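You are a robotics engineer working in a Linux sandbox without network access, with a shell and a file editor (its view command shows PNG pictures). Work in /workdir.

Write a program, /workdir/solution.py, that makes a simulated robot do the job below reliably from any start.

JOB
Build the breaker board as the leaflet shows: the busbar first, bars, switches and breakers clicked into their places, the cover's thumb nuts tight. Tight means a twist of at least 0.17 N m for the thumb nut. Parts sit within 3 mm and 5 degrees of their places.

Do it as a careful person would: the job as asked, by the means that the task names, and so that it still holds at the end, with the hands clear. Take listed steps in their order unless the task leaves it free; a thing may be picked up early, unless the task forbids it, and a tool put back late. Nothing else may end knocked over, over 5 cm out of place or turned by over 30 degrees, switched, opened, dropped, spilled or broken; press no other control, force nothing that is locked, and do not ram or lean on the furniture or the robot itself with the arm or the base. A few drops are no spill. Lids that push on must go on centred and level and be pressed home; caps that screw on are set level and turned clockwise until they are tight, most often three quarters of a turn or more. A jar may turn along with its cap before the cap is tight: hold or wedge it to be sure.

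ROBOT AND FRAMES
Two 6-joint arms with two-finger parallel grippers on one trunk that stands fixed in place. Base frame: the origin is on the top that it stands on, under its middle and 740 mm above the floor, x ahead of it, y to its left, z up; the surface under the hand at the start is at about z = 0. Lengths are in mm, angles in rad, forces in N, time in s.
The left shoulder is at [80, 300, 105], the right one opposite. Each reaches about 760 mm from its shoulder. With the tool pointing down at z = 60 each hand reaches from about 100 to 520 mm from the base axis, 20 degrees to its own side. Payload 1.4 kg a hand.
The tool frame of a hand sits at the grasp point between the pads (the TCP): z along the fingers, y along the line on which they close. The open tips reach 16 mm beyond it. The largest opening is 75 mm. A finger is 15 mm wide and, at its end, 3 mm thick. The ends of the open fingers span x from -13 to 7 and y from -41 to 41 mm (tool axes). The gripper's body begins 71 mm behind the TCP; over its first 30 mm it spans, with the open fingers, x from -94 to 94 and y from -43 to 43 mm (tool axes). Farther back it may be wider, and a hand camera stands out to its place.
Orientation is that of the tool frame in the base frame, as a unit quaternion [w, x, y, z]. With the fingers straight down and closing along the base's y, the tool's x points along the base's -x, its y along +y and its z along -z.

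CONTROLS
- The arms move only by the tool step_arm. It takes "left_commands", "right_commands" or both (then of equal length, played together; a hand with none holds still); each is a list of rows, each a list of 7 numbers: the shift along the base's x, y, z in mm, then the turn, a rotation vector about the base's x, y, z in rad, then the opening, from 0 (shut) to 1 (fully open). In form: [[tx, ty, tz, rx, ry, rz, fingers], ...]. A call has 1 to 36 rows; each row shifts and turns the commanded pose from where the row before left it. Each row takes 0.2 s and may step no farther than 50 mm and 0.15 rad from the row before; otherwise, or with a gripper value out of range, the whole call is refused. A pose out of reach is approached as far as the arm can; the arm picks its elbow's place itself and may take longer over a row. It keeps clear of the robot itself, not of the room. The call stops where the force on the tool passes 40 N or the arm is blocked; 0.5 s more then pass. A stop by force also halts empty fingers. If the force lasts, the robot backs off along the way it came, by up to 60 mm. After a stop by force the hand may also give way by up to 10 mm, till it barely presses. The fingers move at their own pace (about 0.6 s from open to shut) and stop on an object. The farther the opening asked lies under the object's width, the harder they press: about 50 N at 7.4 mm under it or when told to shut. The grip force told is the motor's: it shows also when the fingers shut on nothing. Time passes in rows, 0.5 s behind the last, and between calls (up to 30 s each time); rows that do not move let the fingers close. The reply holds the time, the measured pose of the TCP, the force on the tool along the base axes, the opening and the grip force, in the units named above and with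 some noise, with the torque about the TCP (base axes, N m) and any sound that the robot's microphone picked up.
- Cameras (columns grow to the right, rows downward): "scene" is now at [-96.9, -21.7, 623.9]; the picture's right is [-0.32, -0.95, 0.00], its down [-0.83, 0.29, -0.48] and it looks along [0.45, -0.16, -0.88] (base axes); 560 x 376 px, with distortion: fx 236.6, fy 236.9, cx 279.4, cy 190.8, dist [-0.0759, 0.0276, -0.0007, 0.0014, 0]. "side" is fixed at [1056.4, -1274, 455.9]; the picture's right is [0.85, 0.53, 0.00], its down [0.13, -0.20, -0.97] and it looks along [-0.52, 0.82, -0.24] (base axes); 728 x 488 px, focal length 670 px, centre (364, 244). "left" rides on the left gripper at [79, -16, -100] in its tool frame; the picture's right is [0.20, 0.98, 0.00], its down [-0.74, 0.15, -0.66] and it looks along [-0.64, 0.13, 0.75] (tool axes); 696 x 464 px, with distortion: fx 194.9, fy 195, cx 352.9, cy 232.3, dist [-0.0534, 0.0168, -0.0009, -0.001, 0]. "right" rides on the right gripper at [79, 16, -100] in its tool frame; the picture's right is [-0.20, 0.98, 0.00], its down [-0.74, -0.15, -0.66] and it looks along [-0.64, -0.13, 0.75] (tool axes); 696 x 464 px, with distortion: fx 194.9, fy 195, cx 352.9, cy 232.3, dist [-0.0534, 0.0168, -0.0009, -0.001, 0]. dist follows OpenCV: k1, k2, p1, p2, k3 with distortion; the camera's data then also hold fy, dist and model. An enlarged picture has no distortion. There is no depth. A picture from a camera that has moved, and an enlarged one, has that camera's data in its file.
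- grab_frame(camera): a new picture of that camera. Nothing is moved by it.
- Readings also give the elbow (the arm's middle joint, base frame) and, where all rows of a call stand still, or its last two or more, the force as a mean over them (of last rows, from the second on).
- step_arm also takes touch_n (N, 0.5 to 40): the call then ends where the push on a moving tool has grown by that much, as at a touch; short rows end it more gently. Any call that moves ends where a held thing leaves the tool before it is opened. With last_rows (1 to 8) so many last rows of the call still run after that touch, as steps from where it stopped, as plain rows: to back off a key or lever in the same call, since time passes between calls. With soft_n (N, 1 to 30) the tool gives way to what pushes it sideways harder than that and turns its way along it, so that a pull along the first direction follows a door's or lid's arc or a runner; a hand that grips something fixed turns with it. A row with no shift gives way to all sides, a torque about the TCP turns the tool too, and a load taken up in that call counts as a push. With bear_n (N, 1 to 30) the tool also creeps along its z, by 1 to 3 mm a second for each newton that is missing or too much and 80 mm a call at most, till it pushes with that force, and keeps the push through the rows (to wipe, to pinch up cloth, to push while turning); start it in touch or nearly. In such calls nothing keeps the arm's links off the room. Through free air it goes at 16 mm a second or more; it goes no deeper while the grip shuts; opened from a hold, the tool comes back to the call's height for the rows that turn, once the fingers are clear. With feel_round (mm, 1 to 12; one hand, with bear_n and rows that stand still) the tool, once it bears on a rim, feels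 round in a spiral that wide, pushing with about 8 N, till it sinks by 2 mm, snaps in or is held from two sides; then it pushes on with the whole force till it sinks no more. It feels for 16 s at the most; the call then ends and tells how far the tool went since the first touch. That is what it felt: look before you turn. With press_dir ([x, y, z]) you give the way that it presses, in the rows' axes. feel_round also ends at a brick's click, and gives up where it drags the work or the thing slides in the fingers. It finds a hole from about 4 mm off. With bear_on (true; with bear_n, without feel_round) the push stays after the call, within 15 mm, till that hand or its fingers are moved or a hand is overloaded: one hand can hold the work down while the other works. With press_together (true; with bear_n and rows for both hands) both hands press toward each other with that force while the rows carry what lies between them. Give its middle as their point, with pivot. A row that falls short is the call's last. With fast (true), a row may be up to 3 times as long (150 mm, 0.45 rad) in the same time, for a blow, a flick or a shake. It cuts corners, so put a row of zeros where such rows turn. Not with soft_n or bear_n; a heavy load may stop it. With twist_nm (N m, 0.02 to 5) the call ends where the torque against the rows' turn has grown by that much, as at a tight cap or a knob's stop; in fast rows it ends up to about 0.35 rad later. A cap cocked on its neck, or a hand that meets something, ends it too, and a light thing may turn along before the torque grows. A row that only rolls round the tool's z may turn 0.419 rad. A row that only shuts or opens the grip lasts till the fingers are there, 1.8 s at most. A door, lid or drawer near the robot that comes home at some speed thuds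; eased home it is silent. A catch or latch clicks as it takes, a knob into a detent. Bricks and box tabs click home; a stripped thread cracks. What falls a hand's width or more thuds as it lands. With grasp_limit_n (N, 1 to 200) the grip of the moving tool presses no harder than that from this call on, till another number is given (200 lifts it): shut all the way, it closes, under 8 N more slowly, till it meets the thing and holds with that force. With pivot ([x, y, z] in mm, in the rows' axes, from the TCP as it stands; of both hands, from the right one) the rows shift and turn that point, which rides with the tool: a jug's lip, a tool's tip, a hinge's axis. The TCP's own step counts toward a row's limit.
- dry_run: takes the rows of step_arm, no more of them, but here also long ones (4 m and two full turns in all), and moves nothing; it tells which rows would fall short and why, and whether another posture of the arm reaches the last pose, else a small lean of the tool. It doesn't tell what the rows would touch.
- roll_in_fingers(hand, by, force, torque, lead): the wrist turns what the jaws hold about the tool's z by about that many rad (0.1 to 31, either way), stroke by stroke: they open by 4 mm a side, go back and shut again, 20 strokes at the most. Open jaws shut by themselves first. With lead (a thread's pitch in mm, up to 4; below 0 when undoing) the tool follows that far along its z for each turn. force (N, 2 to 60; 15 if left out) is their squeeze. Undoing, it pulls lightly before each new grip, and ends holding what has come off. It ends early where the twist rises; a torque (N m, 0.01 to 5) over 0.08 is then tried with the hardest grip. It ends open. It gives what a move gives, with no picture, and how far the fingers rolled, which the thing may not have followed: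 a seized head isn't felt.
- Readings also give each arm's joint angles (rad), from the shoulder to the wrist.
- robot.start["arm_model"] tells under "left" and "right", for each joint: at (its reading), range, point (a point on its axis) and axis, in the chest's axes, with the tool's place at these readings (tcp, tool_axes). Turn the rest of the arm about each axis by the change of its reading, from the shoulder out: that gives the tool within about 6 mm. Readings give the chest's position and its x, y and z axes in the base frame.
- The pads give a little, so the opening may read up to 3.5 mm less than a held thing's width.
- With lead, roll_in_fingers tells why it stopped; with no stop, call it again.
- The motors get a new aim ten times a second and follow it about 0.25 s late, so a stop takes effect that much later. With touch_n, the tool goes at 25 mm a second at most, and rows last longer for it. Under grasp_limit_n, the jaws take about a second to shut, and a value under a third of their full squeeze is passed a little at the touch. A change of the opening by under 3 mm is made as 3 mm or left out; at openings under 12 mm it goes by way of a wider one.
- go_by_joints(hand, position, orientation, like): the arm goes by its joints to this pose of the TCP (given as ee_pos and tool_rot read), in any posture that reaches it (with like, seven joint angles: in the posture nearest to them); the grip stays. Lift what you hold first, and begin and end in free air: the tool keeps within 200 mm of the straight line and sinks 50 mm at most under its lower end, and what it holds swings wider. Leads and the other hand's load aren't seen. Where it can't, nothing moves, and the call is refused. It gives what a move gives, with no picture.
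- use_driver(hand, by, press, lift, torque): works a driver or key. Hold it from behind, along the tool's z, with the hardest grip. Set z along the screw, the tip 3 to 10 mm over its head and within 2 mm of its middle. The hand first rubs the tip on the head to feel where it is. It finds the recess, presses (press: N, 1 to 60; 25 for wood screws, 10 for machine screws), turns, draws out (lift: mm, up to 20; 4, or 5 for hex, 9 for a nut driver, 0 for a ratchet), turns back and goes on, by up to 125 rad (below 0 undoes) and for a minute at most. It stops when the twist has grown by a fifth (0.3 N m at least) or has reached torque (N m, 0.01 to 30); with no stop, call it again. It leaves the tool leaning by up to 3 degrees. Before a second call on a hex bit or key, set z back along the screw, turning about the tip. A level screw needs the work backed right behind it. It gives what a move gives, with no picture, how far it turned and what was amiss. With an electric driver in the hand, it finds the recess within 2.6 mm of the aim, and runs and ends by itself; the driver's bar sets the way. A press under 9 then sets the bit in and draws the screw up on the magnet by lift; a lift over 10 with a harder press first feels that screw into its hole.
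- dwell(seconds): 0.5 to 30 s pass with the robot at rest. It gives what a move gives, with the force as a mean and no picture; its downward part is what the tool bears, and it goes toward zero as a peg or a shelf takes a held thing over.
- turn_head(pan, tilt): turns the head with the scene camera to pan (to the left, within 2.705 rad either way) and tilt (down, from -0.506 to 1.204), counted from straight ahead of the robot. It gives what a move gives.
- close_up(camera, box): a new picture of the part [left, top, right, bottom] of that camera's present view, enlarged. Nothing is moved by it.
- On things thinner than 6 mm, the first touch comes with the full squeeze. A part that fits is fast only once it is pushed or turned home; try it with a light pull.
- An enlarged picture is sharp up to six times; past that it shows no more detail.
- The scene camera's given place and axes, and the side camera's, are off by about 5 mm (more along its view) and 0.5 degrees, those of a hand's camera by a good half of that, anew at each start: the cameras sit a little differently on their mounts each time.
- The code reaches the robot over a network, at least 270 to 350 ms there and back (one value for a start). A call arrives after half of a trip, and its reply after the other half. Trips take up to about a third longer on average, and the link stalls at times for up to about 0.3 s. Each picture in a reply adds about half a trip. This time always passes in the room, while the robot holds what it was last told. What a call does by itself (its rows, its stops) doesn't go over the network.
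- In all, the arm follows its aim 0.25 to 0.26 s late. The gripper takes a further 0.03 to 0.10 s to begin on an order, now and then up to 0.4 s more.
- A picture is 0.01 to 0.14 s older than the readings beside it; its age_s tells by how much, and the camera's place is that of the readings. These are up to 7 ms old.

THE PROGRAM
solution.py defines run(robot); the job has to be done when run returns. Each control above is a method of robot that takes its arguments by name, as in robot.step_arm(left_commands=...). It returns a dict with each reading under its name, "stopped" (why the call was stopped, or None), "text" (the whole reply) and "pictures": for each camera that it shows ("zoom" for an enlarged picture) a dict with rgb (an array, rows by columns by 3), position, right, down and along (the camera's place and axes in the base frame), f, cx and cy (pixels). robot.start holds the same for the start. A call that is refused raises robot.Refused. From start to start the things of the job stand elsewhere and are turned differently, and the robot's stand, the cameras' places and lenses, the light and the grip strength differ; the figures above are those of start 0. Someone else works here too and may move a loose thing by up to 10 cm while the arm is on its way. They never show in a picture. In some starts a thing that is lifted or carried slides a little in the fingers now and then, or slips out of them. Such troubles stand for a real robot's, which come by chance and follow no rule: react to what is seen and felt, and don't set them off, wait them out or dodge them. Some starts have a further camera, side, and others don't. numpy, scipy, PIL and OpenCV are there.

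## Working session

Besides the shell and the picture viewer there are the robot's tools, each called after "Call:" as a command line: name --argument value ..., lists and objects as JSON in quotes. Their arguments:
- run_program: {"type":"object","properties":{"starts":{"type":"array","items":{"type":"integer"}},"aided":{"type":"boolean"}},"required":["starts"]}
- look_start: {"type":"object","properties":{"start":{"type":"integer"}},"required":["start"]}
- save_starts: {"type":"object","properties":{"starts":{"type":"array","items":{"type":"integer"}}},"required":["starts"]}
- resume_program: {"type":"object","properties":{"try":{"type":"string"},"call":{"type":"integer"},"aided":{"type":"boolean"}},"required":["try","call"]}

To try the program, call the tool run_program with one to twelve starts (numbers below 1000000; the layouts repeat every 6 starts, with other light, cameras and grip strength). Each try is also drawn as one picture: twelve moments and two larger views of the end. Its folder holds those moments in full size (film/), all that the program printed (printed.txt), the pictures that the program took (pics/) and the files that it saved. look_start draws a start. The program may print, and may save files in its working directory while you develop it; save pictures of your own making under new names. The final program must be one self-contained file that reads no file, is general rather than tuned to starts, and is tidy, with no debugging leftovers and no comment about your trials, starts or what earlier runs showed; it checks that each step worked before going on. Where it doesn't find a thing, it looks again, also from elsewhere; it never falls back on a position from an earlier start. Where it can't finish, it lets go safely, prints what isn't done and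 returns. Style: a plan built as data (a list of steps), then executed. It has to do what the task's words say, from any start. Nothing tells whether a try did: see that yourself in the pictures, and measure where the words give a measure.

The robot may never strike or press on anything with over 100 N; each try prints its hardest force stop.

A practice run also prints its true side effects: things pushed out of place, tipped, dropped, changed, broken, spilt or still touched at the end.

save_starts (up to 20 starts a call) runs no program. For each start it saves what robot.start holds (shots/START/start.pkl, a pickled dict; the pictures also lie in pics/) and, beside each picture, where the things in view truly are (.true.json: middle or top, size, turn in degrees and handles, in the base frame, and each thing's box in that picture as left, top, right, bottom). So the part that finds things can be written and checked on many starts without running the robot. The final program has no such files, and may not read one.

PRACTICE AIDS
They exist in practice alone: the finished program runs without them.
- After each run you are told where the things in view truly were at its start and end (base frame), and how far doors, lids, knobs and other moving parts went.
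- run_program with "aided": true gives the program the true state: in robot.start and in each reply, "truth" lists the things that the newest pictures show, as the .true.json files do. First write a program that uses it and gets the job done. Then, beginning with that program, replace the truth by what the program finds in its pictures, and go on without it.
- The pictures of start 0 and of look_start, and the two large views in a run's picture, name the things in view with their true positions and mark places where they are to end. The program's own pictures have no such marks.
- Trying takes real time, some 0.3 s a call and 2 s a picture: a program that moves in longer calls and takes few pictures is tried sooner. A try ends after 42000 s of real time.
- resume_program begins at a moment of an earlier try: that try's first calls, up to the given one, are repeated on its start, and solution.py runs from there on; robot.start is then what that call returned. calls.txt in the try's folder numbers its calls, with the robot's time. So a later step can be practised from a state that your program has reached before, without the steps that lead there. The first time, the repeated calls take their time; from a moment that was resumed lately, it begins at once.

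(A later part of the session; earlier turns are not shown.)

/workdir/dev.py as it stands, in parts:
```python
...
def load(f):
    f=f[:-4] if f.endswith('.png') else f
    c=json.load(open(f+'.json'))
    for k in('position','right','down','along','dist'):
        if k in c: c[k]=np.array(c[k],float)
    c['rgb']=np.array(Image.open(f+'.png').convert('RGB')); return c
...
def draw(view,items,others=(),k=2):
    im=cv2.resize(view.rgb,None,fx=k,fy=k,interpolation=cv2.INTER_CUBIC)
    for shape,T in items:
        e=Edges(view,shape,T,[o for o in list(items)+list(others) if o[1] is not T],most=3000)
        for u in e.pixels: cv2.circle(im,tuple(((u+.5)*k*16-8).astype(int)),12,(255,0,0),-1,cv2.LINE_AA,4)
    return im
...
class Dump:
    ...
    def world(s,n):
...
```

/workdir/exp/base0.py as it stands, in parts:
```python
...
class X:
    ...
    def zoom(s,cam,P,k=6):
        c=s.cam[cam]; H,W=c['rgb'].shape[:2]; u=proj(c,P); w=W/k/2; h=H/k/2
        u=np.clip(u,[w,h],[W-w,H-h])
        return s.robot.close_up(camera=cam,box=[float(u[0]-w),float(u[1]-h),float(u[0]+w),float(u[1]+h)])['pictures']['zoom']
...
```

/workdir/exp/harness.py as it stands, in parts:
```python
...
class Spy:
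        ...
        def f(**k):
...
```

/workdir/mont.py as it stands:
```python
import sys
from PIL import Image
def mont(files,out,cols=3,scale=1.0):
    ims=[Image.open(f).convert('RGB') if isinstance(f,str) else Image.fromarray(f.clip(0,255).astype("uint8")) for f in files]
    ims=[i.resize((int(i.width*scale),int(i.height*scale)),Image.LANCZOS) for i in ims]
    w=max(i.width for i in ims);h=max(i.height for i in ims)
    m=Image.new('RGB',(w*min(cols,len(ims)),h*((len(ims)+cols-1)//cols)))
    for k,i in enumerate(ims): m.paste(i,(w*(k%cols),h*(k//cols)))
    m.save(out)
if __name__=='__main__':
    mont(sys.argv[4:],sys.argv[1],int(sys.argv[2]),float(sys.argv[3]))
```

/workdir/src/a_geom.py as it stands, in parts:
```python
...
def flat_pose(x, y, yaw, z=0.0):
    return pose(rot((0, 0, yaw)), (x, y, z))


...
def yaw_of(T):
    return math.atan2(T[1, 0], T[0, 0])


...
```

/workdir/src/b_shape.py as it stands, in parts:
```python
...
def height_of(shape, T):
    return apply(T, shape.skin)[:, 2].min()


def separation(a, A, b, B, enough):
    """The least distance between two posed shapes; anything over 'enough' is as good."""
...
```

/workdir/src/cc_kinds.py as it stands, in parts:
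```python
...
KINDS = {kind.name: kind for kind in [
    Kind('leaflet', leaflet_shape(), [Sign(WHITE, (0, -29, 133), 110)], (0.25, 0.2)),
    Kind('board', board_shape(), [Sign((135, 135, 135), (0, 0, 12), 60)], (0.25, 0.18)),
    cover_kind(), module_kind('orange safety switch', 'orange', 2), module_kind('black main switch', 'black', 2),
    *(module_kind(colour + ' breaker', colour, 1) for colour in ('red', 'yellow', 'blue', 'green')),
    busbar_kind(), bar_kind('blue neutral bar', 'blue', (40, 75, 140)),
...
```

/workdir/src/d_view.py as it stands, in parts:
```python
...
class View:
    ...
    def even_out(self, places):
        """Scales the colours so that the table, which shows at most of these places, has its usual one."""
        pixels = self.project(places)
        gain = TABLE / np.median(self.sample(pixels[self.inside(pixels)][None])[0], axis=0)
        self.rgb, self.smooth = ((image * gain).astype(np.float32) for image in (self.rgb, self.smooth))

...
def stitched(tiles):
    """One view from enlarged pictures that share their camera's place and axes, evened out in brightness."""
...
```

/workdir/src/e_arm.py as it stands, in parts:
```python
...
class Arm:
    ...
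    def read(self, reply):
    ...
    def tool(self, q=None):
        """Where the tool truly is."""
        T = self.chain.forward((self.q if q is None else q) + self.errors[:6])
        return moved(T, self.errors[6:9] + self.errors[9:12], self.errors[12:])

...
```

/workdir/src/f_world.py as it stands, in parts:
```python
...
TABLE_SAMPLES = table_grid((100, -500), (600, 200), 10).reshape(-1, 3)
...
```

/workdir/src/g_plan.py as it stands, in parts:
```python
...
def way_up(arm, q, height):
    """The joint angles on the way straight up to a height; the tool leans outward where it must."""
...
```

Call:
run_program --starts '[60,61,62,63,64,65,66,67,68,69,70,71]' --aided true

```text
start 60: the program ran to its end; ended at 1312 s after 863 calls; force stops 0; side effects: sb cover is still touched; picture: runs/040_start60/film.png
truly, at the start (base frame, mm): comb busbar middle [437.0, -408.0, 10.0], turned -21.0 degrees; breaker board cover middle [661.0, -305.0, 41.0], turned -43.0 degrees; blue neutral bar middle [491.0, -336.0, 10.0], turned -57.0 degrees; green earth bar middle [594.0, -419.0, 10.0], turned -34.0 degrees; black main switch middle [326.0, 147.0, 37.0], turned -11.0 degrees; orange safety switch middle [213.0, -238.0, 37.0], turned -66.0 degrees; red breaker middle [219.0, -54.0, 37.0], turned -54.0 degrees; yellow breaker middle [360.0, 1.0, 37.0], turned -58.0 degrees; yellow breaker middle [123.0, 44.0, 37.0], turned -71.0 degrees; blue breaker middle [126.0, -107.0, 37.0], turned -72.0 degrees; blue breaker middle [220.0, 194.0, 37.0], turned -43.0 degrees; green breaker middle [335.0, 50.0, 37.0], turned -49.0 degrees; thumb nut middle [300.0, -280.0, 9.0], turned -62.0 degrees; thumb nut middle [367.0, -284.0, 9.0],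 turned -48.0 degrees; torch middle [297.0, 410.0, 22.0], turned -25.0 degrees; leaflet middle [639.0, 34.0, 133.0], turned -44.0 degrees
truly, at the end (base frame, mm): comb busbar middle [384.0, -182.0, 14.0], turned -45.0 degrees; breaker board cover middle [665.0, -318.0, 318.0], turned -46.0 degrees; blue neutral bar middle [421.0, -76.0, 28.0], turned -45.0 degrees; green earth bar middle [489.0, -144.0, 28.0], turned -45.0 degrees; black main switch middle [359.0, -105.0, 62.0], turned -45.0 degrees; orange safety switch middle [385.0, -130.0, 62.0], turned -45.0 degrees; red breaker middle [404.0, -149.0, 62.0], turned -45.0 degrees; yellow breaker middle [416.0, -162.0, 62.0], turned -45.0 degrees; yellow breaker middle [429.0, -175.0, 62.0], turned -45.0 degrees; blue breaker middle [442.0, -187.0, 62.0], turned -45.0 degrees; blue breaker middle [455.0, -200.0, 62.0], turned -45.0 degrees; green breaker middle [467.0, -213.0, 62.0], turned -45.0 degrees; thumb nut middle [300.0, -280.0, 9.0], turned -62.0 degrees; thumb nut middle [367.0, -284.0, 9.0], turned -48.0 degrees; torch middle [297.0, 410.0, 22.0], turned -25.0 degrees; leaflet middle [645.0, 51.0, 133.0], turned -48.0 degrees
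[852] TROUBLE there is no free way
[853] TROUBLE there is no free way
[854] TROUBLE there is no free way
[855] TROUBLE there is no free way
[856] TROUBLE there is no free way
[857] TROUBLE there is no free way
[858] TROUBLE there is no free way
[859] TROUBLE there is no free way
[860] TROUBLE there is no free way
[861] TROUBLE there is no free way
[862] TROUBLE there is no free way
[863] TROUBLE there is no free way
calls 863 pics 331 sim 1312s real 1919s cpu 149s built 11

start 61: the program ran to its end; ended at 2046 s after 1218 calls; force stops 0; side effects: none; picture: runs/040_start61/film.png
truly, at the start (base frame, mm): comb busbar middle [339.0, -476.0, 10.0], turned -59.0 degrees; breaker board cover middle [636.0, -340.0, 41.0], turned -42.0 degrees; blue neutral bar middle [468.0, -399.0, 10.0], turned -45.0 degrees; green earth bar middle [534.0, -513.0, 10.0], turned -39.0 degrees; black main switch middle [251.0, 72.0, 37.0], turned -30.0 degrees; orange safety switch middle [128.0, -158.0, 37.0], turned -37.0 degrees; red breaker middle [36.0, -86.0, 37.0], turned -53.0 degrees; yellow breaker middle [200.0, -57.0, 37.0], turned -27.0 degrees; yellow breaker middle [59.0, 113.0, 37.0], turned -73.0 degrees; blue breaker middle [240.0, -100.0, 37.0], turned -28.0 degrees; blue breaker middle [111.0, -2.0, 37.0], turned -29.0 degrees; green breaker middle [184.0, 124.0, 37.0], turned -67.0 degrees; thumb nut middle [266.0, -270.0, 9.0], turned -37.0 degrees; thumb nut middle [320.0, -323.0, 9.0], turned -39.0 degrees; torch middle [262.0, 375.0, 22.0], turned -25.0 degrees; leaflet middle [648.0, -26.0, 133.0], turned -46.0 degrees
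truly, at the end (base frame, mm): comb busbar middle [349.0, -218.0, 14.0], turned -45.0 degrees; breaker board cover middle [375.0, -190.0, 55.0], turned -45.0 degrees; blue neutral bar middle [386.0, -112.0, 28.0], turned -45.0 degrees; green earth bar middle [454.0, -180.0, 28.0], turned -45.0 degrees; black main switch middle [324.0, -140.0, 62.0], turned -45.0 degrees; orange safety switch middle [349.0, -165.0, 62.0], turned -45.0 degrees; red breaker middle [368.0, -185.0, 62.0], turned -45.0 degrees; yellow breaker middle [381.0, -197.0, 62.0], turned -45.0 degrees; yellow breaker middle [394.0, -210.0, 62.0], turned -45.0 degrees; blue breaker middle [419.0, -235.0, 62.0], turned -45.0 degrees; blue breaker middle [407.0, -223.0, 62.0], turned -45.0 degrees; green breaker middle [432.0, -248.0, 62.0], turned -45.0 degrees; thumb nut middle [491.0, -219.0, 86.0], turned -159.0 degrees; thumb nut middle [259.0, -163.0, 86.0], turned 54.0 degrees; torch middle [262.0, 375.0, 22.0], turned -25.0 degrees; leaflet middle [648.0, -26.0, 133.0], turned -46.0 degrees
[822] TROUBLE the thumb nut is not where it was
why None
calls 1218 pics 438 sim 2046s real 2894s cpu 188s built 14

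start 62: the program ran to its end; ended at 2126 s after 1238 calls; force stops 1, the hardest at 40 N; side effects: none; picture: runs/040_start62/film.png
truly, at the start (base frame, mm): comb busbar middle [376.0, -443.0, 10.0], turned -40.0 degrees; breaker board cover middle [665.0, -325.0, 41.0], turned -51.0 degrees; blue neutral bar middle [430.0, -337.0, 10.0], turned -37.0 degrees; green earth bar middle [556.0, -447.0, 10.0], turned -52.0 degrees; black main switch middle [261.0, 43.0, 37.0], turned -41.0 degrees; orange safety switch middle [213.0, -216.0, 37.0], turned -62.0 degrees; red breaker middle [110.0, 21.0, 37.0], turned -65.0 degrees; yellow breaker middle [375.0, 37.0, 37.0], turned -46.0 degrees; yellow breaker middle [58.0, 90.0, 37.0], turned -66.0 degrees; blue breaker middle [153.0, -20.0, 37.0], turned -31.0 degrees; blue breaker middle [278.0, 195.0, 37.0], turned -63.0 degrees; green breaker middle [354.0, 105.0, 37.0], turned -45.0 degrees; thumb nut middle [288.0, -248.0, 9.0], turned -64.0 degrees; thumb nut middle [353.0, -311.0, 9.0], turned -60.0 degrees; torch middle [297.0, 410.0, 22.0], turned -25.0 degrees; leaflet middle [638.0, 48.0, 133.0], turned -46.0 degrees
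truly, at the end (base frame, mm): comb busbar middle [384.0, -181.0, 14.0], turned -45.0 degrees; breaker board cover middle [411.0, -155.0, 55.0], turned -45.0 degrees; blue neutral bar middle [421.0, -76.0, 28.0], turned -45.0 degrees; green earth bar middle [489.0, -144.0, 28.0], turned -45.0 degrees; black main switch middle [359.0, -105.0, 62.0], turned -45.0 degrees; orange safety switch middle [385.0, -130.0, 62.0], turned -45.0 degrees; red breaker middle [404.0, -149.0, 62.0], turned -45.0 degrees; yellow breaker middle [429.0, -175.0, 62.0], turned -45.0 degrees; yellow breaker middle [416.0, -162.0, 62.0], turned -45.0 degrees; blue breaker middle [442.0, -187.0, 62.0], turned -45.0 degrees; blue breaker middle [455.0, -200.0, 62.0], turned -45.0 degrees; green breaker middle [467.0, -213.0, 62.0], turned -45.0 degrees; thumb nut middle [294.0, -127.0, 86.0], turned -70.0 degrees; thumb nut middle [526.0, -184.0, 86.0], turned -129.0 degrees; torch middle [297.0, 410.0, 22.0], turned -25.0 degrees; leaflet middle [638.0, 48.0, 133.0], turned -46.0 degrees
[135] TROUBLE the fingers do not get round the green earth bar
why None
calls 1238 pics 431 sim 2126s real 2976s cpu 198s built 14

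start 63: the program ran to its end; ended at 2383 s after 1427 calls; force stops 0; side effects: none; picture: runs/040_start63/film.png
truly, at the start (base frame, mm): comb busbar middle [418.0, -408.0, 10.0], turned -59.0 degrees; breaker board cover middle [700.0, -302.0, 41.0], turned -52.0 degrees; blue neutral bar middle [506.0, -327.0, 10.0], turned -72.0 degrees; green earth bar middle [575.0, -491.0, 10.0], turned -14.0 degrees; black main switch middle [353.0, 155.0, 37.0], turned -73.0 degrees; orange safety switch middle [176.0, -94.0, 37.0], turned -67.0 degrees; red breaker middle [133.0, 23.0, 37.0], turned -64.0 degrees; yellow breaker middle [402.0, 74.0, 37.0], turned -40.0 degrees; yellow breaker middle [84.0, -78.0, 37.0], turned -41.0 degrees; blue breaker middle [240.0, 24.0, 37.0], turned -28.0 degrees; blue breaker middle [120.0, 130.0, 37.0], turned -67.0 degrees; green breaker middle [202.0, 101.0, 37.0], turned -59.0 degrees; thumb nut middle [259.0, -195.0, 9.0], turned -23.0 degrees; thumb nut middle [280.0, -247.0, 9.0], turned -27.0 degrees; torch middle [297.0, 410.0, 22.0], turned -25.0 degrees; leaflet middle [656.0, 61.0, 133.0], turned -46.0 degrees
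truly, at the end (base frame, mm): comb busbar middle [384.0, -182.0, 14.0], turned -45.0 degrees; breaker board cover middle [411.0, -155.0, 55.0], turned -45.0 degrees; blue neutral bar middle [421.0, -76.0, 28.0], turned -45.0 degrees; green earth bar middle [489.0, -144.0, 28.0], turned -45.0 degrees; black main switch middle [359.0, -105.0, 62.0], turned -45.0 degrees; orange safety switch middle [385.0, -130.0, 62.0], turned -45.0 degrees; red breaker middle [404.0, -149.0, 62.0], turned -45.0 degrees; yellow breaker middle [429.0, -175.0, 62.0], turned -45.0 degrees; yellow breaker middle [416.0, -162.0, 62.0], turned -45.0 degrees; blue breaker middle [442.0, -187.0, 62.0], turned -45.0 degrees; blue breaker middle [455.0, -200.0, 62.0], turned -45.0 degrees; green breaker middle [467.0, -213.0, 62.0], turned -45.0 degrees; thumb nut middle [526.0, -184.0, 86.0], turned -129.0 degrees; thumb nut middle [294.0, -127.0, 86.0], turned -4.0 degrees; torch middle [297.0, 410.0, 22.0], turned -25.0 degrees; leaflet middle [656.0, 61.0, 133.0], turned -46.0 degrees
[1269] TROUBLE the thumb nut does not go in
why None
calls 1427 pics 521 sim 2382s real 3282s cpu 218s built 14

start 64: the program ran to its end; ended at 2016 s after 1187 calls; force stops 0; side effects: none; picture: runs/040_start64/film.png
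truly, at the start (base frame, mm): comb busbar middle [410.0, -455.0, 10.0], turned -76.0 degrees; breaker board cover middle [675.0, -326.0, 41.0], turned -45.0 degrees; blue neutral bar middle [496.0, -322.0, 10.0], turned -52.0 degrees; green earth bar middle [567.0, -396.0, 10.0], turned -73.0 degrees; black main switch middle [302.0, 95.0, 37.0], turned -63.0 degrees; orange safety switch middle [176.0, -131.0, 37.0], turned -34.0 degrees; red breaker middle [117.0, 18.0, 37.0], turned -65.0 degrees; yellow breaker middle [347.0, 23.0, 37.0], turned -73.0 degrees; yellow breaker middle [67.0, 110.0, 37.0], turned -11.0 degrees; blue breaker middle [97.0, -111.0, 37.0], turned -46.0 degrees; blue breaker middle [166.0, -4.0, 37.0], turned -43.0 degrees; green breaker middle [213.0, 140.0, 37.0], turned -41.0 degrees; thumb nut middle [275.0, -78.0, 9.0], turned -57.0 degrees; thumb nut middle [297.0, -233.0, 9.0], turned -47.0 degrees; torch middle [297.0, 410.0, 22.0], turned -25.0 degrees; leaflet middle [700.0, -44.0, 133.0], turned -47.0 degrees
truly, at the end (base frame, mm): comb busbar middle [384.0, -182.0, 14.0], turned -45.0 degrees; breaker board cover middle [410.0, -155.0, 55.0], turned -45.0 degrees; blue neutral bar middle [421.0, -76.0, 28.0], turned -45.0 degrees; green earth bar middle [489.0, -144.0, 28.0], turned -45.0 degrees; black main switch middle [359.0, -105.0, 62.0], turned -46.0 degrees; orange safety switch middle [385.0, -130.0, 62.0], turned -46.0 degrees; red breaker middle [404.0, -149.0, 62.0], turned -45.0 degrees; yellow breaker middle [416.0, -162.0, 62.0], turned -45.0 degrees; yellow breaker middle [429.0, -175.0, 62.0], turned -45.0 degrees; blue breaker middle [455.0, -200.0, 62.0], turned -45.0 degrees; blue breaker middle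 [442.0, -187.0, 62.0], turned -45.0 degrees; green breaker middle [467.0, -213.0, 62.0], turned -45.0 degrees; thumb nut middle [526.0, -184.0, 86.0], turned -75.0 degrees; thumb nut middle [294.0, -127.0, 86.0], turned -131.0 degrees; torch middle [297.0, 410.0, 22.0], turned -25.0 degrees
why None
calls 1187 pics 416 sim 2016s real 2834s cpu 195s built 14

start 65: the program ran to its end; ended at 1996 s after 1174 calls; force stops 0; side effects: none; picture: runs/040_start65/film.png
truly, at the start (base frame, mm): comb busbar middle [472.0, -414.0, 10.0], turned -22.0 degrees; breaker board cover middle [673.0, -363.0, 41.0], turned -47.0 degrees; blue neutral bar middle [502.0, -354.0, 10.0], turned -45.0 degrees; green earth bar middle [596.0, -449.0, 10.0], turned -49.0 degrees; black main switch middle [388.0, 103.0, 37.0], turned -14.0 degrees; orange safety switch middle [193.0, -221.0, 37.0], turned -75.0 degrees; red breaker middle [133.0, 12.0, 37.0], turned -58.0 degrees; yellow breaker middle [257.0, -43.0, 37.0], turned -45.0 degrees; yellow breaker middle [49.0, 95.0, 37.0], turned -30.0 degrees; blue breaker middle [189.0, -6.0, 37.0], turned -47.0 degrees; blue breaker middle [135.0, 103.0, 37.0], turned -60.0 degrees; green breaker middle [243.0, 146.0, 37.0], turned -74.0 degrees; thumb nut middle [302.0, -237.0, 9.0], turned -45.0 degrees; thumb nut middle [323.0, -296.0, 9.0], turned -54.0 degrees; torch middle [297.0, 410.0, 22.0], turned -25.0 degrees; leaflet middle [739.0, -100.0, 133.0], turned -49.0 degrees
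truly, at the end (base frame, mm): comb busbar middle [385.0, -182.0, 14.0], turned -45.0 degrees; breaker board cover middle [410.0, -155.0, 55.0], turned -45.0 degrees; blue neutral bar middle [421.0, -76.0, 28.0], turned -45.0 degrees; green earth bar middle [489.0, -144.0, 28.0], turned -45.0 degrees; black main switch middle [359.0, -105.0, 62.0], turned -45.0 degrees; orange safety switch middle [385.0, -130.0, 62.0], turned -45.0 degrees; red breaker middle [404.0, -149.0, 62.0], turned -45.0 degrees; yellow breaker middle [416.0, -162.0, 62.0], turned -45.0 degrees; yellow breaker middle [429.0, -175.0, 62.0], turned -46.0 degrees; blue breaker middle [442.0, -187.0, 62.0], turned -45.0 degrees; blue breaker middle [455.0, -200.0, 62.0], turned -45.0 degrees; green breaker middle [467.0, -213.0, 62.0], turned -45.0 degrees; thumb nut middle [526.0, -184.0, 86.0], turned -144.0 degrees; thumb nut middle [294.0, -127.0, 86.0], turned -49.0 degrees; torch middle [297.0, 410.0, 22.0], turned -25.0 degrees
why None
calls 1174 pics 403 sim 1996s real 2769s cpu 180s built 14

start 66: the program ran to its end; ended at 3000 s after 1755 calls; force stops 3, the hardest at 42 N; side effects: none; picture: runs/040_start66/film.png
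truly, at the start (base frame, mm): comb busbar middle [437.0, -408.0, 10.0], turned -21.0 degrees; breaker board cover middle [661.0, -305.0, 41.0], turned -43.0 degrees; blue neutral bar middle [491.0, -336.0, 10.0], turned -57.0 degrees; green earth bar middle [594.0, -419.0, 10.0], turned -34.0 degrees; black main switch middle [326.0, 147.0, 37.0], turned -11.0 degrees; orange safety switch middle [213.0, -238.0, 37.0], turned -66.0 degrees; red breaker middle [219.0, -54.0, 37.0], turned -54.0 degrees; yellow breaker middle [360.0, 1.0, 37.0], turned -58.0 degrees; yellow breaker middle [123.0, 44.0, 37.0], turned -71.0 degrees; blue breaker middle [126.0, -107.0, 37.0], turned -72.0 degrees; blue breaker middle [220.0, 194.0, 37.0], turned -43.0 degrees; green breaker middle [335.0, 50.0, 37.0], turned -49.0 degrees; thumb nut middle [300.0, -280.0, 9.0], turned -62.0 degrees; thumb nut middle [367.0, -284.0, 9.0], turned -48.0 degrees; torch middle [297.0, 410.0, 22.0], turned -25.0 degrees; leaflet middle [639.0, 34.0, 133.0], turned -44.0 degrees
truly, at the end (base frame, mm): comb busbar middle [384.0, -181.0, 14.0], turned -45.0 degrees; breaker board cover middle [410.0, -155.0, 55.0], turned -45.0 degrees; blue neutral bar middle [421.0, -76.0, 28.0], turned -45.0 degrees; green earth bar middle [489.0, -144.0, 28.0], turned -45.0 degrees; black main switch middle [359.0, -105.0, 62.0], turned -45.0 degrees; orange safety switch middle [385.0, -130.0, 62.0], turned -45.0 degrees; red breaker middle [404.0, -149.0, 62.0], turned -45.0 degrees; yellow breaker middle [416.0, -162.0, 62.0], turned -45.0 degrees; yellow breaker middle [429.0, -175.0, 62.0], turned -45.0 degrees; blue breaker middle [442.0, -187.0, 62.0], turned -45.0 degrees; blue breaker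 middle [455.0, -200.0, 62.0], turned -45.0 degrees; green breaker middle [467.0, -213.0, 62.0], turned -45.0 degrees; thumb nut middle [294.0, -127.0, 86.0], turned -49.0 degrees; thumb nut middle [526.0, -184.0, 86.0], turned -130.0 degrees; torch middle [297.0, 410.0, 22.0], turned -25.0 degrees; leaflet middle [639.0, 34.0, 133.0], turned -44.0 degrees
[275] TROUBLE a part has slipped out of the fingers
[467] TROUBLE the red breaker does not go in
[497] TROUBLE the red breaker is not where it was
[742] TROUBLE a part has slipped out of the fingers
[1236] TROUBLE a part has slipped out of the fingers
why None
calls 1755 pics 624 sim 3000s real 3897s cpu 320s built 14

start 67: the program ran to its end; ended at 2028 s after 1197 calls; force stops 0; side effects: none; picture: runs/040_start67/film.png
truly, at the start (base frame, mm): comb busbar middle [339.0, -476.0, 10.0], turned -59.0 degrees; breaker board cover middle [636.0, -340.0, 41.0], turned -42.0 degrees; blue neutral bar middle [468.0, -399.0, 10.0], turned -45.0 degrees; green earth bar middle [534.0, -513.0, 10.0], turned -39.0 degrees; black main switch middle [251.0, 72.0, 37.0], turned -30.0 degrees; orange safety switch middle [128.0, -158.0, 37.0], turned -37.0 degrees; red breaker middle [36.0, -86.0, 37.0], turned -53.0 degrees; yellow breaker middle [200.0, -57.0, 37.0], turned -27.0 degrees; yellow breaker middle [59.0, 113.0, 37.0], turned -73.0 degrees; blue breaker middle [240.0, -100.0, 37.0], turned -28.0 degrees; blue breaker middle [111.0, -2.0, 37.0], turned -29.0 degrees; green breaker middle [184.0, 124.0, 37.0], turned -67.0 degrees; thumb nut middle [266.0, -270.0, 9.0], turned -37.0 degrees; thumb nut middle [320.0, -323.0, 9.0], turned -39.0 degrees; torch middle [262.0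, 375.0, 22.0], turned -25.0 degrees; leaflet middle [648.0, -26.0, 133.0], turned -46.0 degrees
truly, at the end (base frame, mm): comb busbar middle [349.0, -218.0, 14.0], turned -45.0 degrees; breaker board cover middle [375.0, -190.0, 55.0], turned -45.0 degrees; blue neutral bar middle [386.0, -112.0, 28.0], turned -45.0 degrees; green earth bar middle [454.0, -180.0, 28.0], turned -45.0 degrees; black main switch middle [324.0, -140.0, 62.0], turned -45.0 degrees; orange safety switch middle [349.0, -165.0, 62.0], turned -45.0 degrees; red breaker middle [368.0, -185.0, 62.0], turned -45.0 degrees; yellow breaker middle [381.0, -197.0, 62.0], turned -45.0 degrees; yellow breaker middle [394.0, -210.0, 62.0], turned -45.0 degrees; blue breaker middle [419.0, -235.0, 62.0], turned -45.0 degrees; blue breaker middle [407.0, -223.0, 62.0], turned -45.0 degrees; green breaker middle [432.0, -248.0, 62.0], turned -45.0 degrees; thumb nut middle [491.0, -219.0, 86.0], turned -165.0 degrees; thumb nut middle [259.0, -163.0, 86.0], turned -180.0 degrees; torch middle [262.0, 375.0, 22.0], turned -25.0 degrees; leaflet middle [648.0, -26.0, 133.0], turned -46.0 degrees
[327] TROUBLE the fingers do not get round the red breaker
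[368] TROUBLE the fingers do not get round the red breaker
why None
calls 1197 pics 450 sim 2028s real 2835s cpu 229s built 14

start 68: the program ran to its end; ended at 2072 s after 1127 calls; force stops 0; side effects: none; picture: runs/040_start68/film.png
truly, at the start (base frame, mm): comb busbar middle [376.0, -443.0, 10.0], turned -40.0 degrees; breaker board cover middle [665.0, -325.0, 41.0], turned -51.0 degrees; blue neutral bar middle [430.0, -337.0, 10.0], turned -37.0 degrees; green earth bar middle [556.0, -447.0, 10.0], turned -52.0 degrees; black main switch middle [261.0, 43.0, 37.0], turned -41.0 degrees; orange safety switch middle [213.0, -216.0, 37.0], turned -62.0 degrees; red breaker middle [110.0, 21.0, 37.0], turned -65.0 degrees; yellow breaker middle [375.0, 37.0, 37.0], turned -46.0 degrees; yellow breaker middle [58.0, 90.0, 37.0], turned -66.0 degrees; blue breaker middle [153.0, -20.0, 37.0], turned -31.0 degrees; blue breaker middle [278.0, 195.0, 37.0], turned -63.0 degrees; green breaker middle [354.0, 105.0, 37.0], turned -45.0 degrees; thumb nut middle [288.0, -248.0, 9.0], turned -64.0 degrees; thumb nut middle [353.0, -311.0, 9.0], turned -60.0 degrees; torch middle [297.0, 410.0, 22.0], turned -25.0 degrees; leaflet middle [638.0, 48.0, 133.0], turned -46.0 degrees
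truly, at the end (base frame, mm): comb busbar middle [384.0, -181.0, 14.0], turned -45.0 degrees; breaker board cover middle [410.0, -155.0, 55.0], turned -45.0 degrees; blue neutral bar middle [421.0, -76.0, 28.0], turned -45.0 degrees; green earth bar middle [489.0, -144.0, 28.0], turned -45.0 degrees; black main switch middle [359.0, -105.0, 62.0], turned -45.0 degrees; orange safety switch middle [385.0, -130.0, 62.0], turned -46.0 degrees; red breaker middle [404.0, -149.0, 62.0], turned -45.0 degrees; yellow breaker middle [416.0, -162.0, 62.0], turned -45.0 degrees; yellow breaker middle [429.0, -175.0, 62.0], turned -45.0 degrees; blue breaker middle [442.0, -187.0, 62.0], turned -45.0 degrees; blue breaker middle [455.0, -200.0, 62.0], turned -45.0 degrees; green breaker middle [467.0, -213.0, 62.0], turned -45.0 degrees; thumb nut middle [526.0, -184.0, 86.0], turned -128.0 degrees; thumb nut middle [294.0, -127.0, 86.0], turned -32.0 degrees; torch middle [297.0, 410.0, 22.0], turned -25.0 degrees; leaflet middle [638.0, 48.0, 133.0], turned -46.0 degrees
why None
calls 1127 pics 397 sim 2072s real 2821s cpu 169s built 14

start 69: the program ran to its end; ended at 2308 s after 1333 calls; force stops 0; side effects: none; picture: runs/040_start69/film.png
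truly, at the start (base frame, mm): comb busbar middle [418.0, -408.0, 10.0], turned -59.0 degrees; breaker board cover middle [700.0, -302.0, 41.0], turned -52.0 degrees; blue neutral bar middle [506.0, -327.0, 10.0], turned -72.0 degrees; green earth bar middle [575.0, -491.0, 10.0], turned -14.0 degrees; black main switch middle [353.0, 155.0, 37.0], turned -73.0 degrees; orange safety switch middle [176.0, -94.0, 37.0], turned -67.0 degrees; red breaker middle [133.0, 23.0, 37.0], turned -64.0 degrees; yellow breaker middle [402.0, 74.0, 37.0], turned -40.0 degrees; yellow breaker middle [84.0, -78.0, 37.0], turned -41.0 degrees; blue breaker middle [240.0, 24.0, 37.0], turned -28.0 degrees; blue breaker middle [120.0, 130.0, 37.0], turned -67.0 degrees; green breaker middle [202.0, 101.0, 37.0], turned -59.0 degrees; thumb nut middle [259.0, -195.0, 9.0], turned -23.0 degrees; thumb nut middle [280.0, -247.0, 9.0], turned -27.0 degrees; torch middle [297.0, 410.0, 22.0], turned -25.0 degrees; leaflet middle [656.0, 61.0, 133.0], turned -46.0 degrees
truly, at the end (base frame, mm): comb busbar middle [384.0, -182.0, 14.0], turned -45.0 degrees; breaker board cover middle [410.0, -155.0, 55.0], turned -45.0 degrees; blue neutral bar middle [421.0, -76.0, 28.0], turned -45.0 degrees; green earth bar middle [489.0, -144.0, 28.0], turned -45.0 degrees; black main switch middle [359.0, -105.0, 62.0], turned -45.0 degrees; orange safety switch middle [385.0, -130.0, 62.0], turned -45.0 degrees; red breaker middle [404.0, -149.0, 62.0], turned -45.0 degrees; yellow breaker middle [429.0, -175.0, 62.0], turned -45.0 degrees; yellow breaker middle [416.0, -162.0, 62.0], turned -45.0 degrees; blue breaker middle [442.0, -187.0, 62.0], turned -45.0 degrees; blue breaker middle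 [455.0, -200.0, 62.0], turned -45.0 degrees; green breaker middle [467.0, -213.0, 62.0], turned -45.0 degrees; thumb nut middle [526.0, -184.0, 86.0], turned -130.0 degrees; thumb nut middle [294.0, -127.0, 86.0], turned -18.0 degrees; torch middle [297.0, 410.0, 22.0], turned -25.0 degrees; leaflet middle [656.0, 61.0, 133.0], turned -46.0 degrees
why None
calls 1333 pics 465 sim 2308s real 3150s cpu 184s built 14

start 70: the program ran to its end; ended at 2181 s after 1332 calls; force stops 0; side effects: none; picture: runs/040_start70/film.png
truly, at the start (base frame, mm): comb busbar middle [410.0, -455.0, 10.0], turned -76.0 degrees; breaker board cover middle [675.0, -326.0, 41.0], turned -45.0 degrees; blue neutral bar middle [496.0, -322.0, 10.0], turned -52.0 degrees; green earth bar middle [567.0, -396.0, 10.0], turned -73.0 degrees; black main switch middle [302.0, 95.0, 37.0], turned -63.0 degrees; orange safety switch middle [176.0, -131.0, 37.0], turned -34.0 degrees; red breaker middle [117.0, 18.0, 37.0], turned -65.0 degrees; yellow breaker middle [347.0, 23.0, 37.0], turned -73.0 degrees; yellow breaker middle [67.0, 110.0, 37.0], turned -11.0 degrees; blue breaker middle [97.0, -111.0, 37.0], turned -46.0 degrees; blue breaker middle [166.0, -4.0, 37.0], turned -43.0 degrees; green breaker middle [213.0, 140.0, 37.0], turned -41.0 degrees; thumb nut middle [275.0, -78.0, 9.0], turned -57.0 degrees; thumb nut middle [297.0, -233.0, 9.0], turned -47.0 degrees; torch middle [297.0, 410.0, 22.0], turned -25.0 degrees; leaflet middle [700.0, -44.0, 133.0], turned -47.0 degrees
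truly, at the end (base frame, mm): comb busbar middle [385.0, -182.0, 14.0], turned -45.0 degrees; breaker board cover middle [410.0, -155.0, 55.0], turned -45.0 degrees; blue neutral bar middle [421.0, -76.0, 28.0], turned -45.0 degrees; green earth bar middle [489.0, -144.0, 28.0], turned -45.0 degrees; black main switch middle [359.0, -105.0, 62.0], turned -45.0 degrees; orange safety switch middle [385.0, -130.0, 62.0], turned -45.0 degrees; red breaker middle [404.0, -149.0, 62.0], turned -45.0 degrees; yellow breaker middle [416.0, -162.0, 62.0], turned -45.0 degrees; yellow breaker middle [429.0, -175.0, 62.0], turned -45.0 degrees; blue breaker middle [455.0, -200.0, 62.0], turned -45.0 degrees; blue breaker middle [442.0, -187.0, 62.0], turned -45.0 degrees; green breaker middle [467.0, -213.0, 62.0], turned -45.0 degrees; thumb nut middle [526.0, -184.0, 86.0], turned -75.0 degrees; thumb nut middle [294.0, -127.0, 86.0], turned -16.0 degrees; torch middle [297.0, 410.0, 22.0], turned -25.0 degrees
why None
calls 1332 pics 464 sim 2181s real 3022s cpu 197s built 14

start 71: the program ran to its end; ended at 1965 s after 1193 calls; force stops 0; side effects: none; picture: runs/040_start71/film.png
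truly, at the start (base frame, mm): comb busbar middle [472.0, -414.0, 10.0], turned -22.0 degrees; breaker board cover middle [673.0, -363.0, 41.0], turned -47.0 degrees; blue neutral bar middle [502.0, -354.0, 10.0], turned -45.0 degrees; green earth bar middle [596.0, -449.0, 10.0], turned -49.0 degrees; black main switch middle [388.0, 103.0, 37.0], turned -14.0 degrees; orange safety switch middle [193.0, -221.0, 37.0], turned -75.0 degrees; red breaker middle [133.0, 12.0, 37.0], turned -58.0 degrees; yellow breaker middle [257.0, -43.0, 37.0], turned -45.0 degrees; yellow breaker middle [49.0, 95.0, 37.0], turned -30.0 degrees; blue breaker middle [189.0, -6.0, 37.0], turned -47.0 degrees; blue breaker middle [135.0, 103.0, 37.0], turned -60.0 degrees; green breaker middle [243.0, 146.0, 37.0], turned -74.0 degrees; thumb nut middle [302.0, -237.0, 9.0], turned -45.0 degrees; thumb nut middle [323.0, -296.0, 9.0], turned -54.0 degrees; torch middle [297.0, 410.0, 22.0], turned -25.0 degrees; leaflet middle [739.0, -100.0, 133.0], turned -49.0 degrees
truly, at the end (base frame, mm): comb busbar middle [385.0, -182.0, 14.0], turned -45.0 degrees; breaker board cover middle [411.0, -155.0, 55.0], turned -45.0 degrees; blue neutral bar middle [421.0, -76.0, 28.0], turned -45.0 degrees; green earth bar middle [489.0, -144.0, 28.0], turned -45.0 degrees; black main switch middle [359.0, -105.0, 62.0], turned -45.0 degrees; orange safety switch middle [385.0, -130.0, 62.0], turned -45.0 degrees; red breaker middle [404.0, -149.0, 62.0], turned -45.0 degrees; yellow breaker middle [416.0, -162.0, 62.0], turned -45.0 degrees; yellow breaker middle [429.0, -175.0, 62.0], turned -45.0 degrees; blue breaker middle [442.0, -187.0, 62.0], turned -45.0 degrees; blue breaker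 middle [455.0, -200.0, 62.0], turned -45.0 degrees; green breaker middle [467.0, -213.0, 62.0], turned -45.0 degrees; thumb nut middle [526.0, -184.0, 86.0], turned -109.0 degrees; thumb nut middle [294.0, -127.0, 86.0], turned -45.0 degrees; torch middle [297.0, 410.0, 22.0], turned -25.0 degrees
why None
calls 1193 pics 417 sim 1965s real 2791s cpu 178s built 14
```

```bash
cd /workdir; ./lg 040 60 800 853 'find' | cut -c1-200
```

```text
[801] match board [(0.54, 777)] [-0.7 0. -0.7 -0.1 0.1 0.1] 
[801] match green breaker [(0.63, 303)] [-0.2 0. 0.1 -0. 0.1 -0. ] 
[801] dipped [0. -1.1 7.7 -0.9 0.4 0.1] [-0.2 -0.3 -0.3] 
[802] truth green breaker [467.0, -213.0, 66.0] -45.0 {'tilt': 2, 'foot_top_z': [28.0, 105.0]} 
[803] truth green breaker [468.0, -213.0, 67.0] -45.0 {'tilt': 2, 'foot_top_z': [29.0, 105.0]} 
[804] truth green breaker [469.0, -213.0, 68.0] -45.0 {'tilt': 1, 'foot_top_z': [30.0, 106.0]} 
[805] truth green breaker [467.0, -213.0, 67.0] -45.0 {'tilt': 2, 'foot_top_z': [29.0, 105.0]} 
[806] truth green breaker [469.0, -213.0, 69.0] -45.0 {'tilt': 1, 'foot_top_z': [31.0, 106.0]} 
[808] truth green breaker [468.0, -213.0, 68.0] -45.0 {'tilt': 1, 'foot_top_z': [30.0, 106.0]} 
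[808] lined True [0.5 0.1 6.3 -0.8 0.3 0.1] 
[810] match board [(0.52, 584)] [-0. 0. 0.5 0. -0. 0.1] 
[810] match green breaker [(0.63, 299)] [-0.1 0. 0. 0. 0.1 -0. ] 
[813] truth green breaker [468.0, -213.0, 69.0] -45.0 {'tilt': 1, 'foot_top_z': [31.0, 106.0]} 
[813] lined True [0.5 0.2 6.6 -0.8 0.2 -0.1] 
[814] truth green breaker [468.0, -213.0, 65.0] -45.0 {'tilt': 2, 'foot_top_z': [27.0, 103.0]} 
[815] truth green breaker [468.0, -213.0, 64.0] -45.0 {'tilt': 2, 'foot_top_z': [26.0, 102.0]} 
[820] match board [(0.53, 550)] [-0.1 -0.3 -0.7 -0.2 -0. -0.1] 
[820] match green breaker [(0.62, 283)] [0. -0. 0. -0. 0.1 -0.2] 
[820] dipped [0.1 0.1 1.3 -1.4 0.8 -0.2] [-2.4 -0.8 3.6] 
[821] press 10 [-0.3 -0.7 5.6] [0. -0. 0.] 
[822] press 15 [0.7 0.4 11.6] [-0. -0. 0.] 
[823] truth green breaker [468.0, -213.0, 63.0] -45.0 {'tilt': 2, 'foot_top_z': [25.0, 102.0]} 
[823] press 20 [1.4 -0.1 18.6] [0.1 0.1 -0. ] 
[824] truth green breaker [468.0, -213.0, 62.0] -45.0 {'tilt': 1, 'foot_top_z': [25.0, 100.0]} 
[824] ! step_arm None ['heard: snap'] 
[824] press 25 [-0.2 -0.7 22.1] [0.1 -0.2 -0.1] 
[826] truth green breaker [467.0, -213.0, 62.0] -45.0 {'tilt': 0, 'foot_top_z': [25.0, 100.0]} 
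[829] match board [(0.49, 624)] [0.1 0.6 -0.1 0. -0. 0.1] 
[829] match green breaker [(0.62, 243)] [0.7 -0. 0.2 -0.1 -1.2 -0.1] 
[829] seated green breaker [0.7 -0. 0.1 -0.1 -1.1 -0.1] 
[829] STEP 11 cover t=1250 
[829] MOVE cover [655.4 -297.3] right cost 12.1 tip [-3. -48. 68.] tilt 42 lean 0 w 14 [490. -470.] 
[829] travel right [591. -304. 113.] height 0 spare 0.0 margins [5. 13.] 
[833] match cover [(0.74, 1094)] [6.4 -3.1 -0.8 0.1 -0.8 -0.8] 
[837] match cover [(0.71, 978)] [-0.8 -0.4 -0.6 -0.2 0. 0. ] 
[847] at grasp [-1.1 1.3 -0.7 -0.1 -1.1 0. ] [1.3 0.4 2. ] 
[849] truth breaker board cover [651.0, -306.0, 48.0] -43.0 {'tilt': 3, 'foot_top_z': [0.0, 95.0]} 
[852] match cover [(0.55, 1120)] [0.5 0.6 0.4 -0. -0.3 -0.1] 
[852] in hand [-1.4 0.3 -0.7 0.2 0.9 0. ] 13.7 
[852] travel right [445. -490. 109.] height 300 spare -17.4 margins [-1. 22.] 
[852] TROUBLE there is no free way 
[853] truth breaker board cover [642.0, -306.0, 61.0] -43.0 {'tilt': 5, 'foot_top_z': [7.0, 115.0]} 
[853] travel right [429. -509. 109.] height 300 spare -20.3 margins [-1. 22.] 
[853] TROUBLE there is no free way 
```

```bash
cd /workdir && grep -h "MOVE cover" runs/040_start6[0-9]/log.txt runs/040_start7*/log.txt | cut -c1-140; cat > /tmp/b1.py <<'E'
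exec(open('/workdir/dev.py').read())
D=Dump('040_start60'); w=D.world(852); arm=w.arms[0]; th=arm.held
print(arm.q, arm.chain.limits.T, arm.tool()[:3,3])
for q in way_up(arm,arm.q,260):
    T=arm.tool(q); P=T@th.in_hand
    print(T[:3,3].round(), 'tilt',round(np.degrees(np.arccos(-T[2,2]))), 'foot',round(height_of(th.shape,P)), [(t.kind.name[:5],round(separation(th.shape,P,t.shape,t.T,99))) for t in w.fixed], q.round(2))
E
python3 /tmp/b1.py
```

```text
[829] MOVE cover [ 655.4 -297.3] right cost 12.1 tip [ -3. -48.  68.] tilt 42 lean 0 w 14 [ 490. -470.]
[708] MOVE cover [ 641.6 -340.8] right cost 3.0 tip [ -3. -48.  68.] tilt 30 lean 0 w 14 direct
[862] MOVE cover [ 665.  -322.4] right cost 9.2 tip [ -3. -48.  68.] tilt 36 lean 0 w 14 [ 520. -410.]
[902] MOVE cover [ 524.4 -413.5] right cost 2.2 tip [ -3. -48.  68.] tilt 24 lean 0 w 14 direct
[801] MOVE cover [ 700.2 -293.9] right cost 20.0 tip [-24. -48.  68.] tilt 54 lean 0 w 14 [ 520. -410.]
[844] MOVE cover [ 522.4 -412.2] right cost 5.8 tip [ -3. -48.  68.] tilt 30 lean 0 w 14 direct
[815] MOVE cover [ 665.8 -324.3] right cost 10.2 tip [ -3. -48.  68.] tilt 42 lean 0 w 14 [ 520. -410.]
[859] MOVE cover [ 521.5 -413. ] right cost 3.5 tip [ -3. -48.  68.] tilt 30 lean 0 w 14 direct
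[776] MOVE cover [ 665.1 -364.1] right cost 11.0 tip [ -3. -48.  68.] tilt 42 lean 0 w 14 [ 520. -410.]
[826] MOVE cover [ 521.3 -409.9] right cost 5.3 tip [ -3. -48.  68.] tilt 30 lean 0 w 14 direct
[1178] MOVE cover [ 660.9 -298.3] right cost 9.3 tip [ -3. -48.  68.] tilt 36 lean 0 w 14 [ 520. -410.]
[1221] MOVE cover [ 518.5 -411.8] right cost 3.1 tip [ -3. -48.  68.] tilt 30 lean 0 w 14 direct
[1250] MOVE cover [ 495.9 -425.7] right cost 8.7 tip [ -3. -48.  68.] tilt 36 lean 0 w 14 [ 490. -440.]
[1315] MOVE cover [ 490.1 -439.3] right cost 3.0 tip [ -3. -48.  68.] tilt 30 lean 0 w 14 direct
[829] MOVE cover [ 649.5 -338.7] right cost 3.0 tip [ -3. -48.  68.] tilt 30 lean 0 w 14 direct
[797] MOVE cover [ 659.9 -329. ] right cost 9.3 tip [ -3. -48.  68.] tilt 36 lean 0 w 14 [ 490. -440.]
[841] MOVE cover [ 490.9 -442.5] right cost 2.1 tip [ -3. -48.  68.] tilt 24 lean 0 w 14 direct
[896] MOVE cover [ 702.9 -302.7] right cost 19.5 tip [-24. -48.  68.] tilt 54 lean 0 w 14 [ 520. -410.]
[934] MOVE cover [ 525.8 -413.7] right cost 4.7 tip [ -3. -48.  68.] tilt 30 lean 0 w 14 direct
[818] MOVE cover [ 671.9 -316.4] right cost 10.3 tip [ -3. -48.  68.] tilt 42 lean 0 w 14 [ 520. -410.]
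[868] MOVE cover [ 521.3 -411.6] right cost 3.9 tip [ -3. -48.  68.] tilt 30 lean 0 w 14 direct
[812] MOVE cover [ 667.4 -364.8] right cost 10.7 tip [ -3. -48.  68.] tilt 42 lean 0 w 14 [ 520. -410.]
[854] MOVE cover [ 520.2 -408.9] right cost 4.8 tip [ -3. -48.  68.] tilt 30 lean 0 w 14 direct
[0.04 0.84 0.88 0.91 2.09 0.67] [[-2.58 -1.54  0.03 -1.54  0.03 -2.06]
 [ 3.02  2.06  2.65  1.54  3.11  2.06]] [ 606.62 -327.68   89.59]
[ 607. -328.   90.] tilt 41 foot 1 [('leafl', -1), ('board', 24), ('busba', 73), ('blue ', 99), ('green', 72)] [0.04 0.84 0.88 0.91 2.09 0.67]
[ 607. -328.  109.] tilt 41 foot 20 [('leafl', -1), ('board', 36), ('busba', 74), ('blue ', 99), ('green', 71)] [0.04 0.86 0.77 1.   2.09 0.67]
[ 607. -328.  127.] tilt 41 foot 39 [('leafl', -1), ('board', 49), ('busba', 80), ('blue ', 99), ('green', 74)] [0.04 0.9  0.62 1.11 2.09 0.67]
[ 607. -328.  146.] tilt 43 foot 64 [('leafl', -1), ('board', 51), ('busba', 90), ('blue ', 99), ('green', 79)] [0.05 0.87 0.6  1.12 2.09 0.67]
[ 607. -328.  165.] tilt 44 foot 83 [('leafl', -1), ('board', 53), ('busba', 99), ('blue ', 99), ('green', 81)] [0.05 0.86 0.56 1.13 2.1  0.67]
[ 607. -328.  184.] tilt 46 foot 98 [('leafl', -1), ('board', 55), ('busba', 99), ('blue ', 99), ('green', 83)] [0.05 0.85 0.51 1.16 2.1  0.66]
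[ 607. -328.  203.] tilt 49 foot 110 [('leafl', -1), ('board', 59), ('busba', 99), ('blue ', 99), ('green', 88)] [0.05 0.75 0.64 1.05 2.11 0.66]
[ 607. -328.  222.] tilt 50 foot 126 [('leafl', -1), ('board', 62), ('busba', 99), ('blue ', 99), ('green', 95)] [0.05 0.75 0.58 1.08 2.11 0.66]
[ 607. -328.  241.] tilt 52 foot 142 [('leafl', -1), ('board', 66), ('busba', 99), ('blue ', 99), ('green', 99)] [0.05 0.77 0.49 1.12 2.11 0.66]
[ 607. -328.  260.] tilt 55 foot 155 [('leafl', -1), ('board', 76), ('busba', 99), ('blue ', 99), ('green', 99)] [0.05 0.68 0.6  1.02 2.12 0.65]
```

```bash
cd /workdir && grep -h "find leaflet" runs/040_start*/log.txt | cut -c1-100 | head -14; cat > /tmp/b2.py <<'E'
exec(open('/workdir/dev.py').read())
for r in ['030_start%d'%s for s in range(48,60)]+['040_start%d'%s for s in range(60,72)]:
    D=Dump(r); st=D.states[max(D.states)]
    print(r[-2:],[(t['T'][:2,3].round().tolist(),round(np.degrees(yaw_of(t['T'])))) for t in st['things'] if t['name']=='leaflet'],end='; ')
E
python3 /tmp/b2.py; grep "truth leaflet" runs/040_start60/log.txt | cut -c1-100
```

```text
[16] find leaflet [0.27, 0.08, 0.02]
[16] find leaflet [0.52, 0.21]
[16] find leaflet [0.58, 0.06]
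[16] find leaflet [0.33, 0.04]
[16] find leaflet [0.53, 0.07]
[16] find leaflet [0.45]
[16] find leaflet [0.62]
[16] find leaflet [0.59, 0.13]
[16] find leaflet [0.31, 0.12]
[16] find leaflet [0.46]
[16] find leaflet [0.57]
[16] find leaflet [0.47]
48 [([641.0, 41.0], -44)]; 49 [([656.0, -23.0], -47)]; 50 [([621.0, 45.0], 134)]; 51 [([651.0, 55.0], -45)]; 52 [([711.0, -46.0], -46)]; 53 [([741.0, -105.0], -50)]; 54 [([638.0, 33.0], -44)]; 55 [([646.0, -31.0], -46)]; 56 [([636.0, 37.0], -48)]; 57 [([657.0, 65.0], -47)]; 58 [([691.0, -47.0], -46)]; 59 [([755.0, -89.0], -48)]; 60 [([771.0, -237.0], 47)]; 61 [([654.0, -26.0], -47)]; 62 [([631.0, 50.0], -46)]; 63 [([657.0, 72.0], 134)]; 64 [([686.0, -39.0], -46)]; 65 [([733.0, -98.0], -48)]; 66 [([643.0, 41.0], -44)]; 67 [([664.0, -21.0], -47)]; 68 [([633.0, 43.0], 133)]; 69 [([662.0, 65.0], -46)]; 70 [([697.0, -34.0], -47)]; 71 [([736.0, -99.0], -48)]; [1]       truth leaflet [639.0, 34.0, 133.0] -44.0 {'tilt': 0, 'foot_top_z': [0.0, 265.0]}
[278]       truth leaflet [644.0, 51.0, 133.0] -48.0 {'tilt': 0, 'foot_top_z': [0.0, 265.0]}
[718]       truth leaflet [645.0, 51.0, 133.0] -48.0 {'tilt': 0, 'foot_top_z': [0.0, 265.0]}
```

```bash
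cd /workdir && cat >> dev.py <<'E'
def pano1(run):
    fs=sorted(glob.glob(f'/workdir/runs/{run}*/pics/*zoom.png'),key=lambda f:int(f.split('/')[-1].split('_')[0]))[2:11]; v=stitched([load(f) for f in fs]); v.even_out(TABLE_SAMPLES); return v
E
cat > /tmp/b3.py <<'E'
exec(open('/workdir/dev.py').read())
ims=[]
for s,(x,y,a) in ((60,(639,34,-44)),(63,(656,61,-46)),(68,(638,48,-46)),(66,(639,34,-44))):
    v=pano1(f'040_start{s}'); v.rgb=np.clip(v.rgb,0,255).astype(np.uint8)
    im=draw(v,[(KINDS['leaflet'].shape,flat_pose(x,y,np.radians(a)))],k=1)[:520,250:1150]; ims.append(cv2.resize(im,None,fx=.75,fy=.75,interpolation=cv2.INTER_AREA))
mont(ims,'/workdir/pics/t.png',2)
E
python3 /tmp/b3.py
```

```text
(no output)
```

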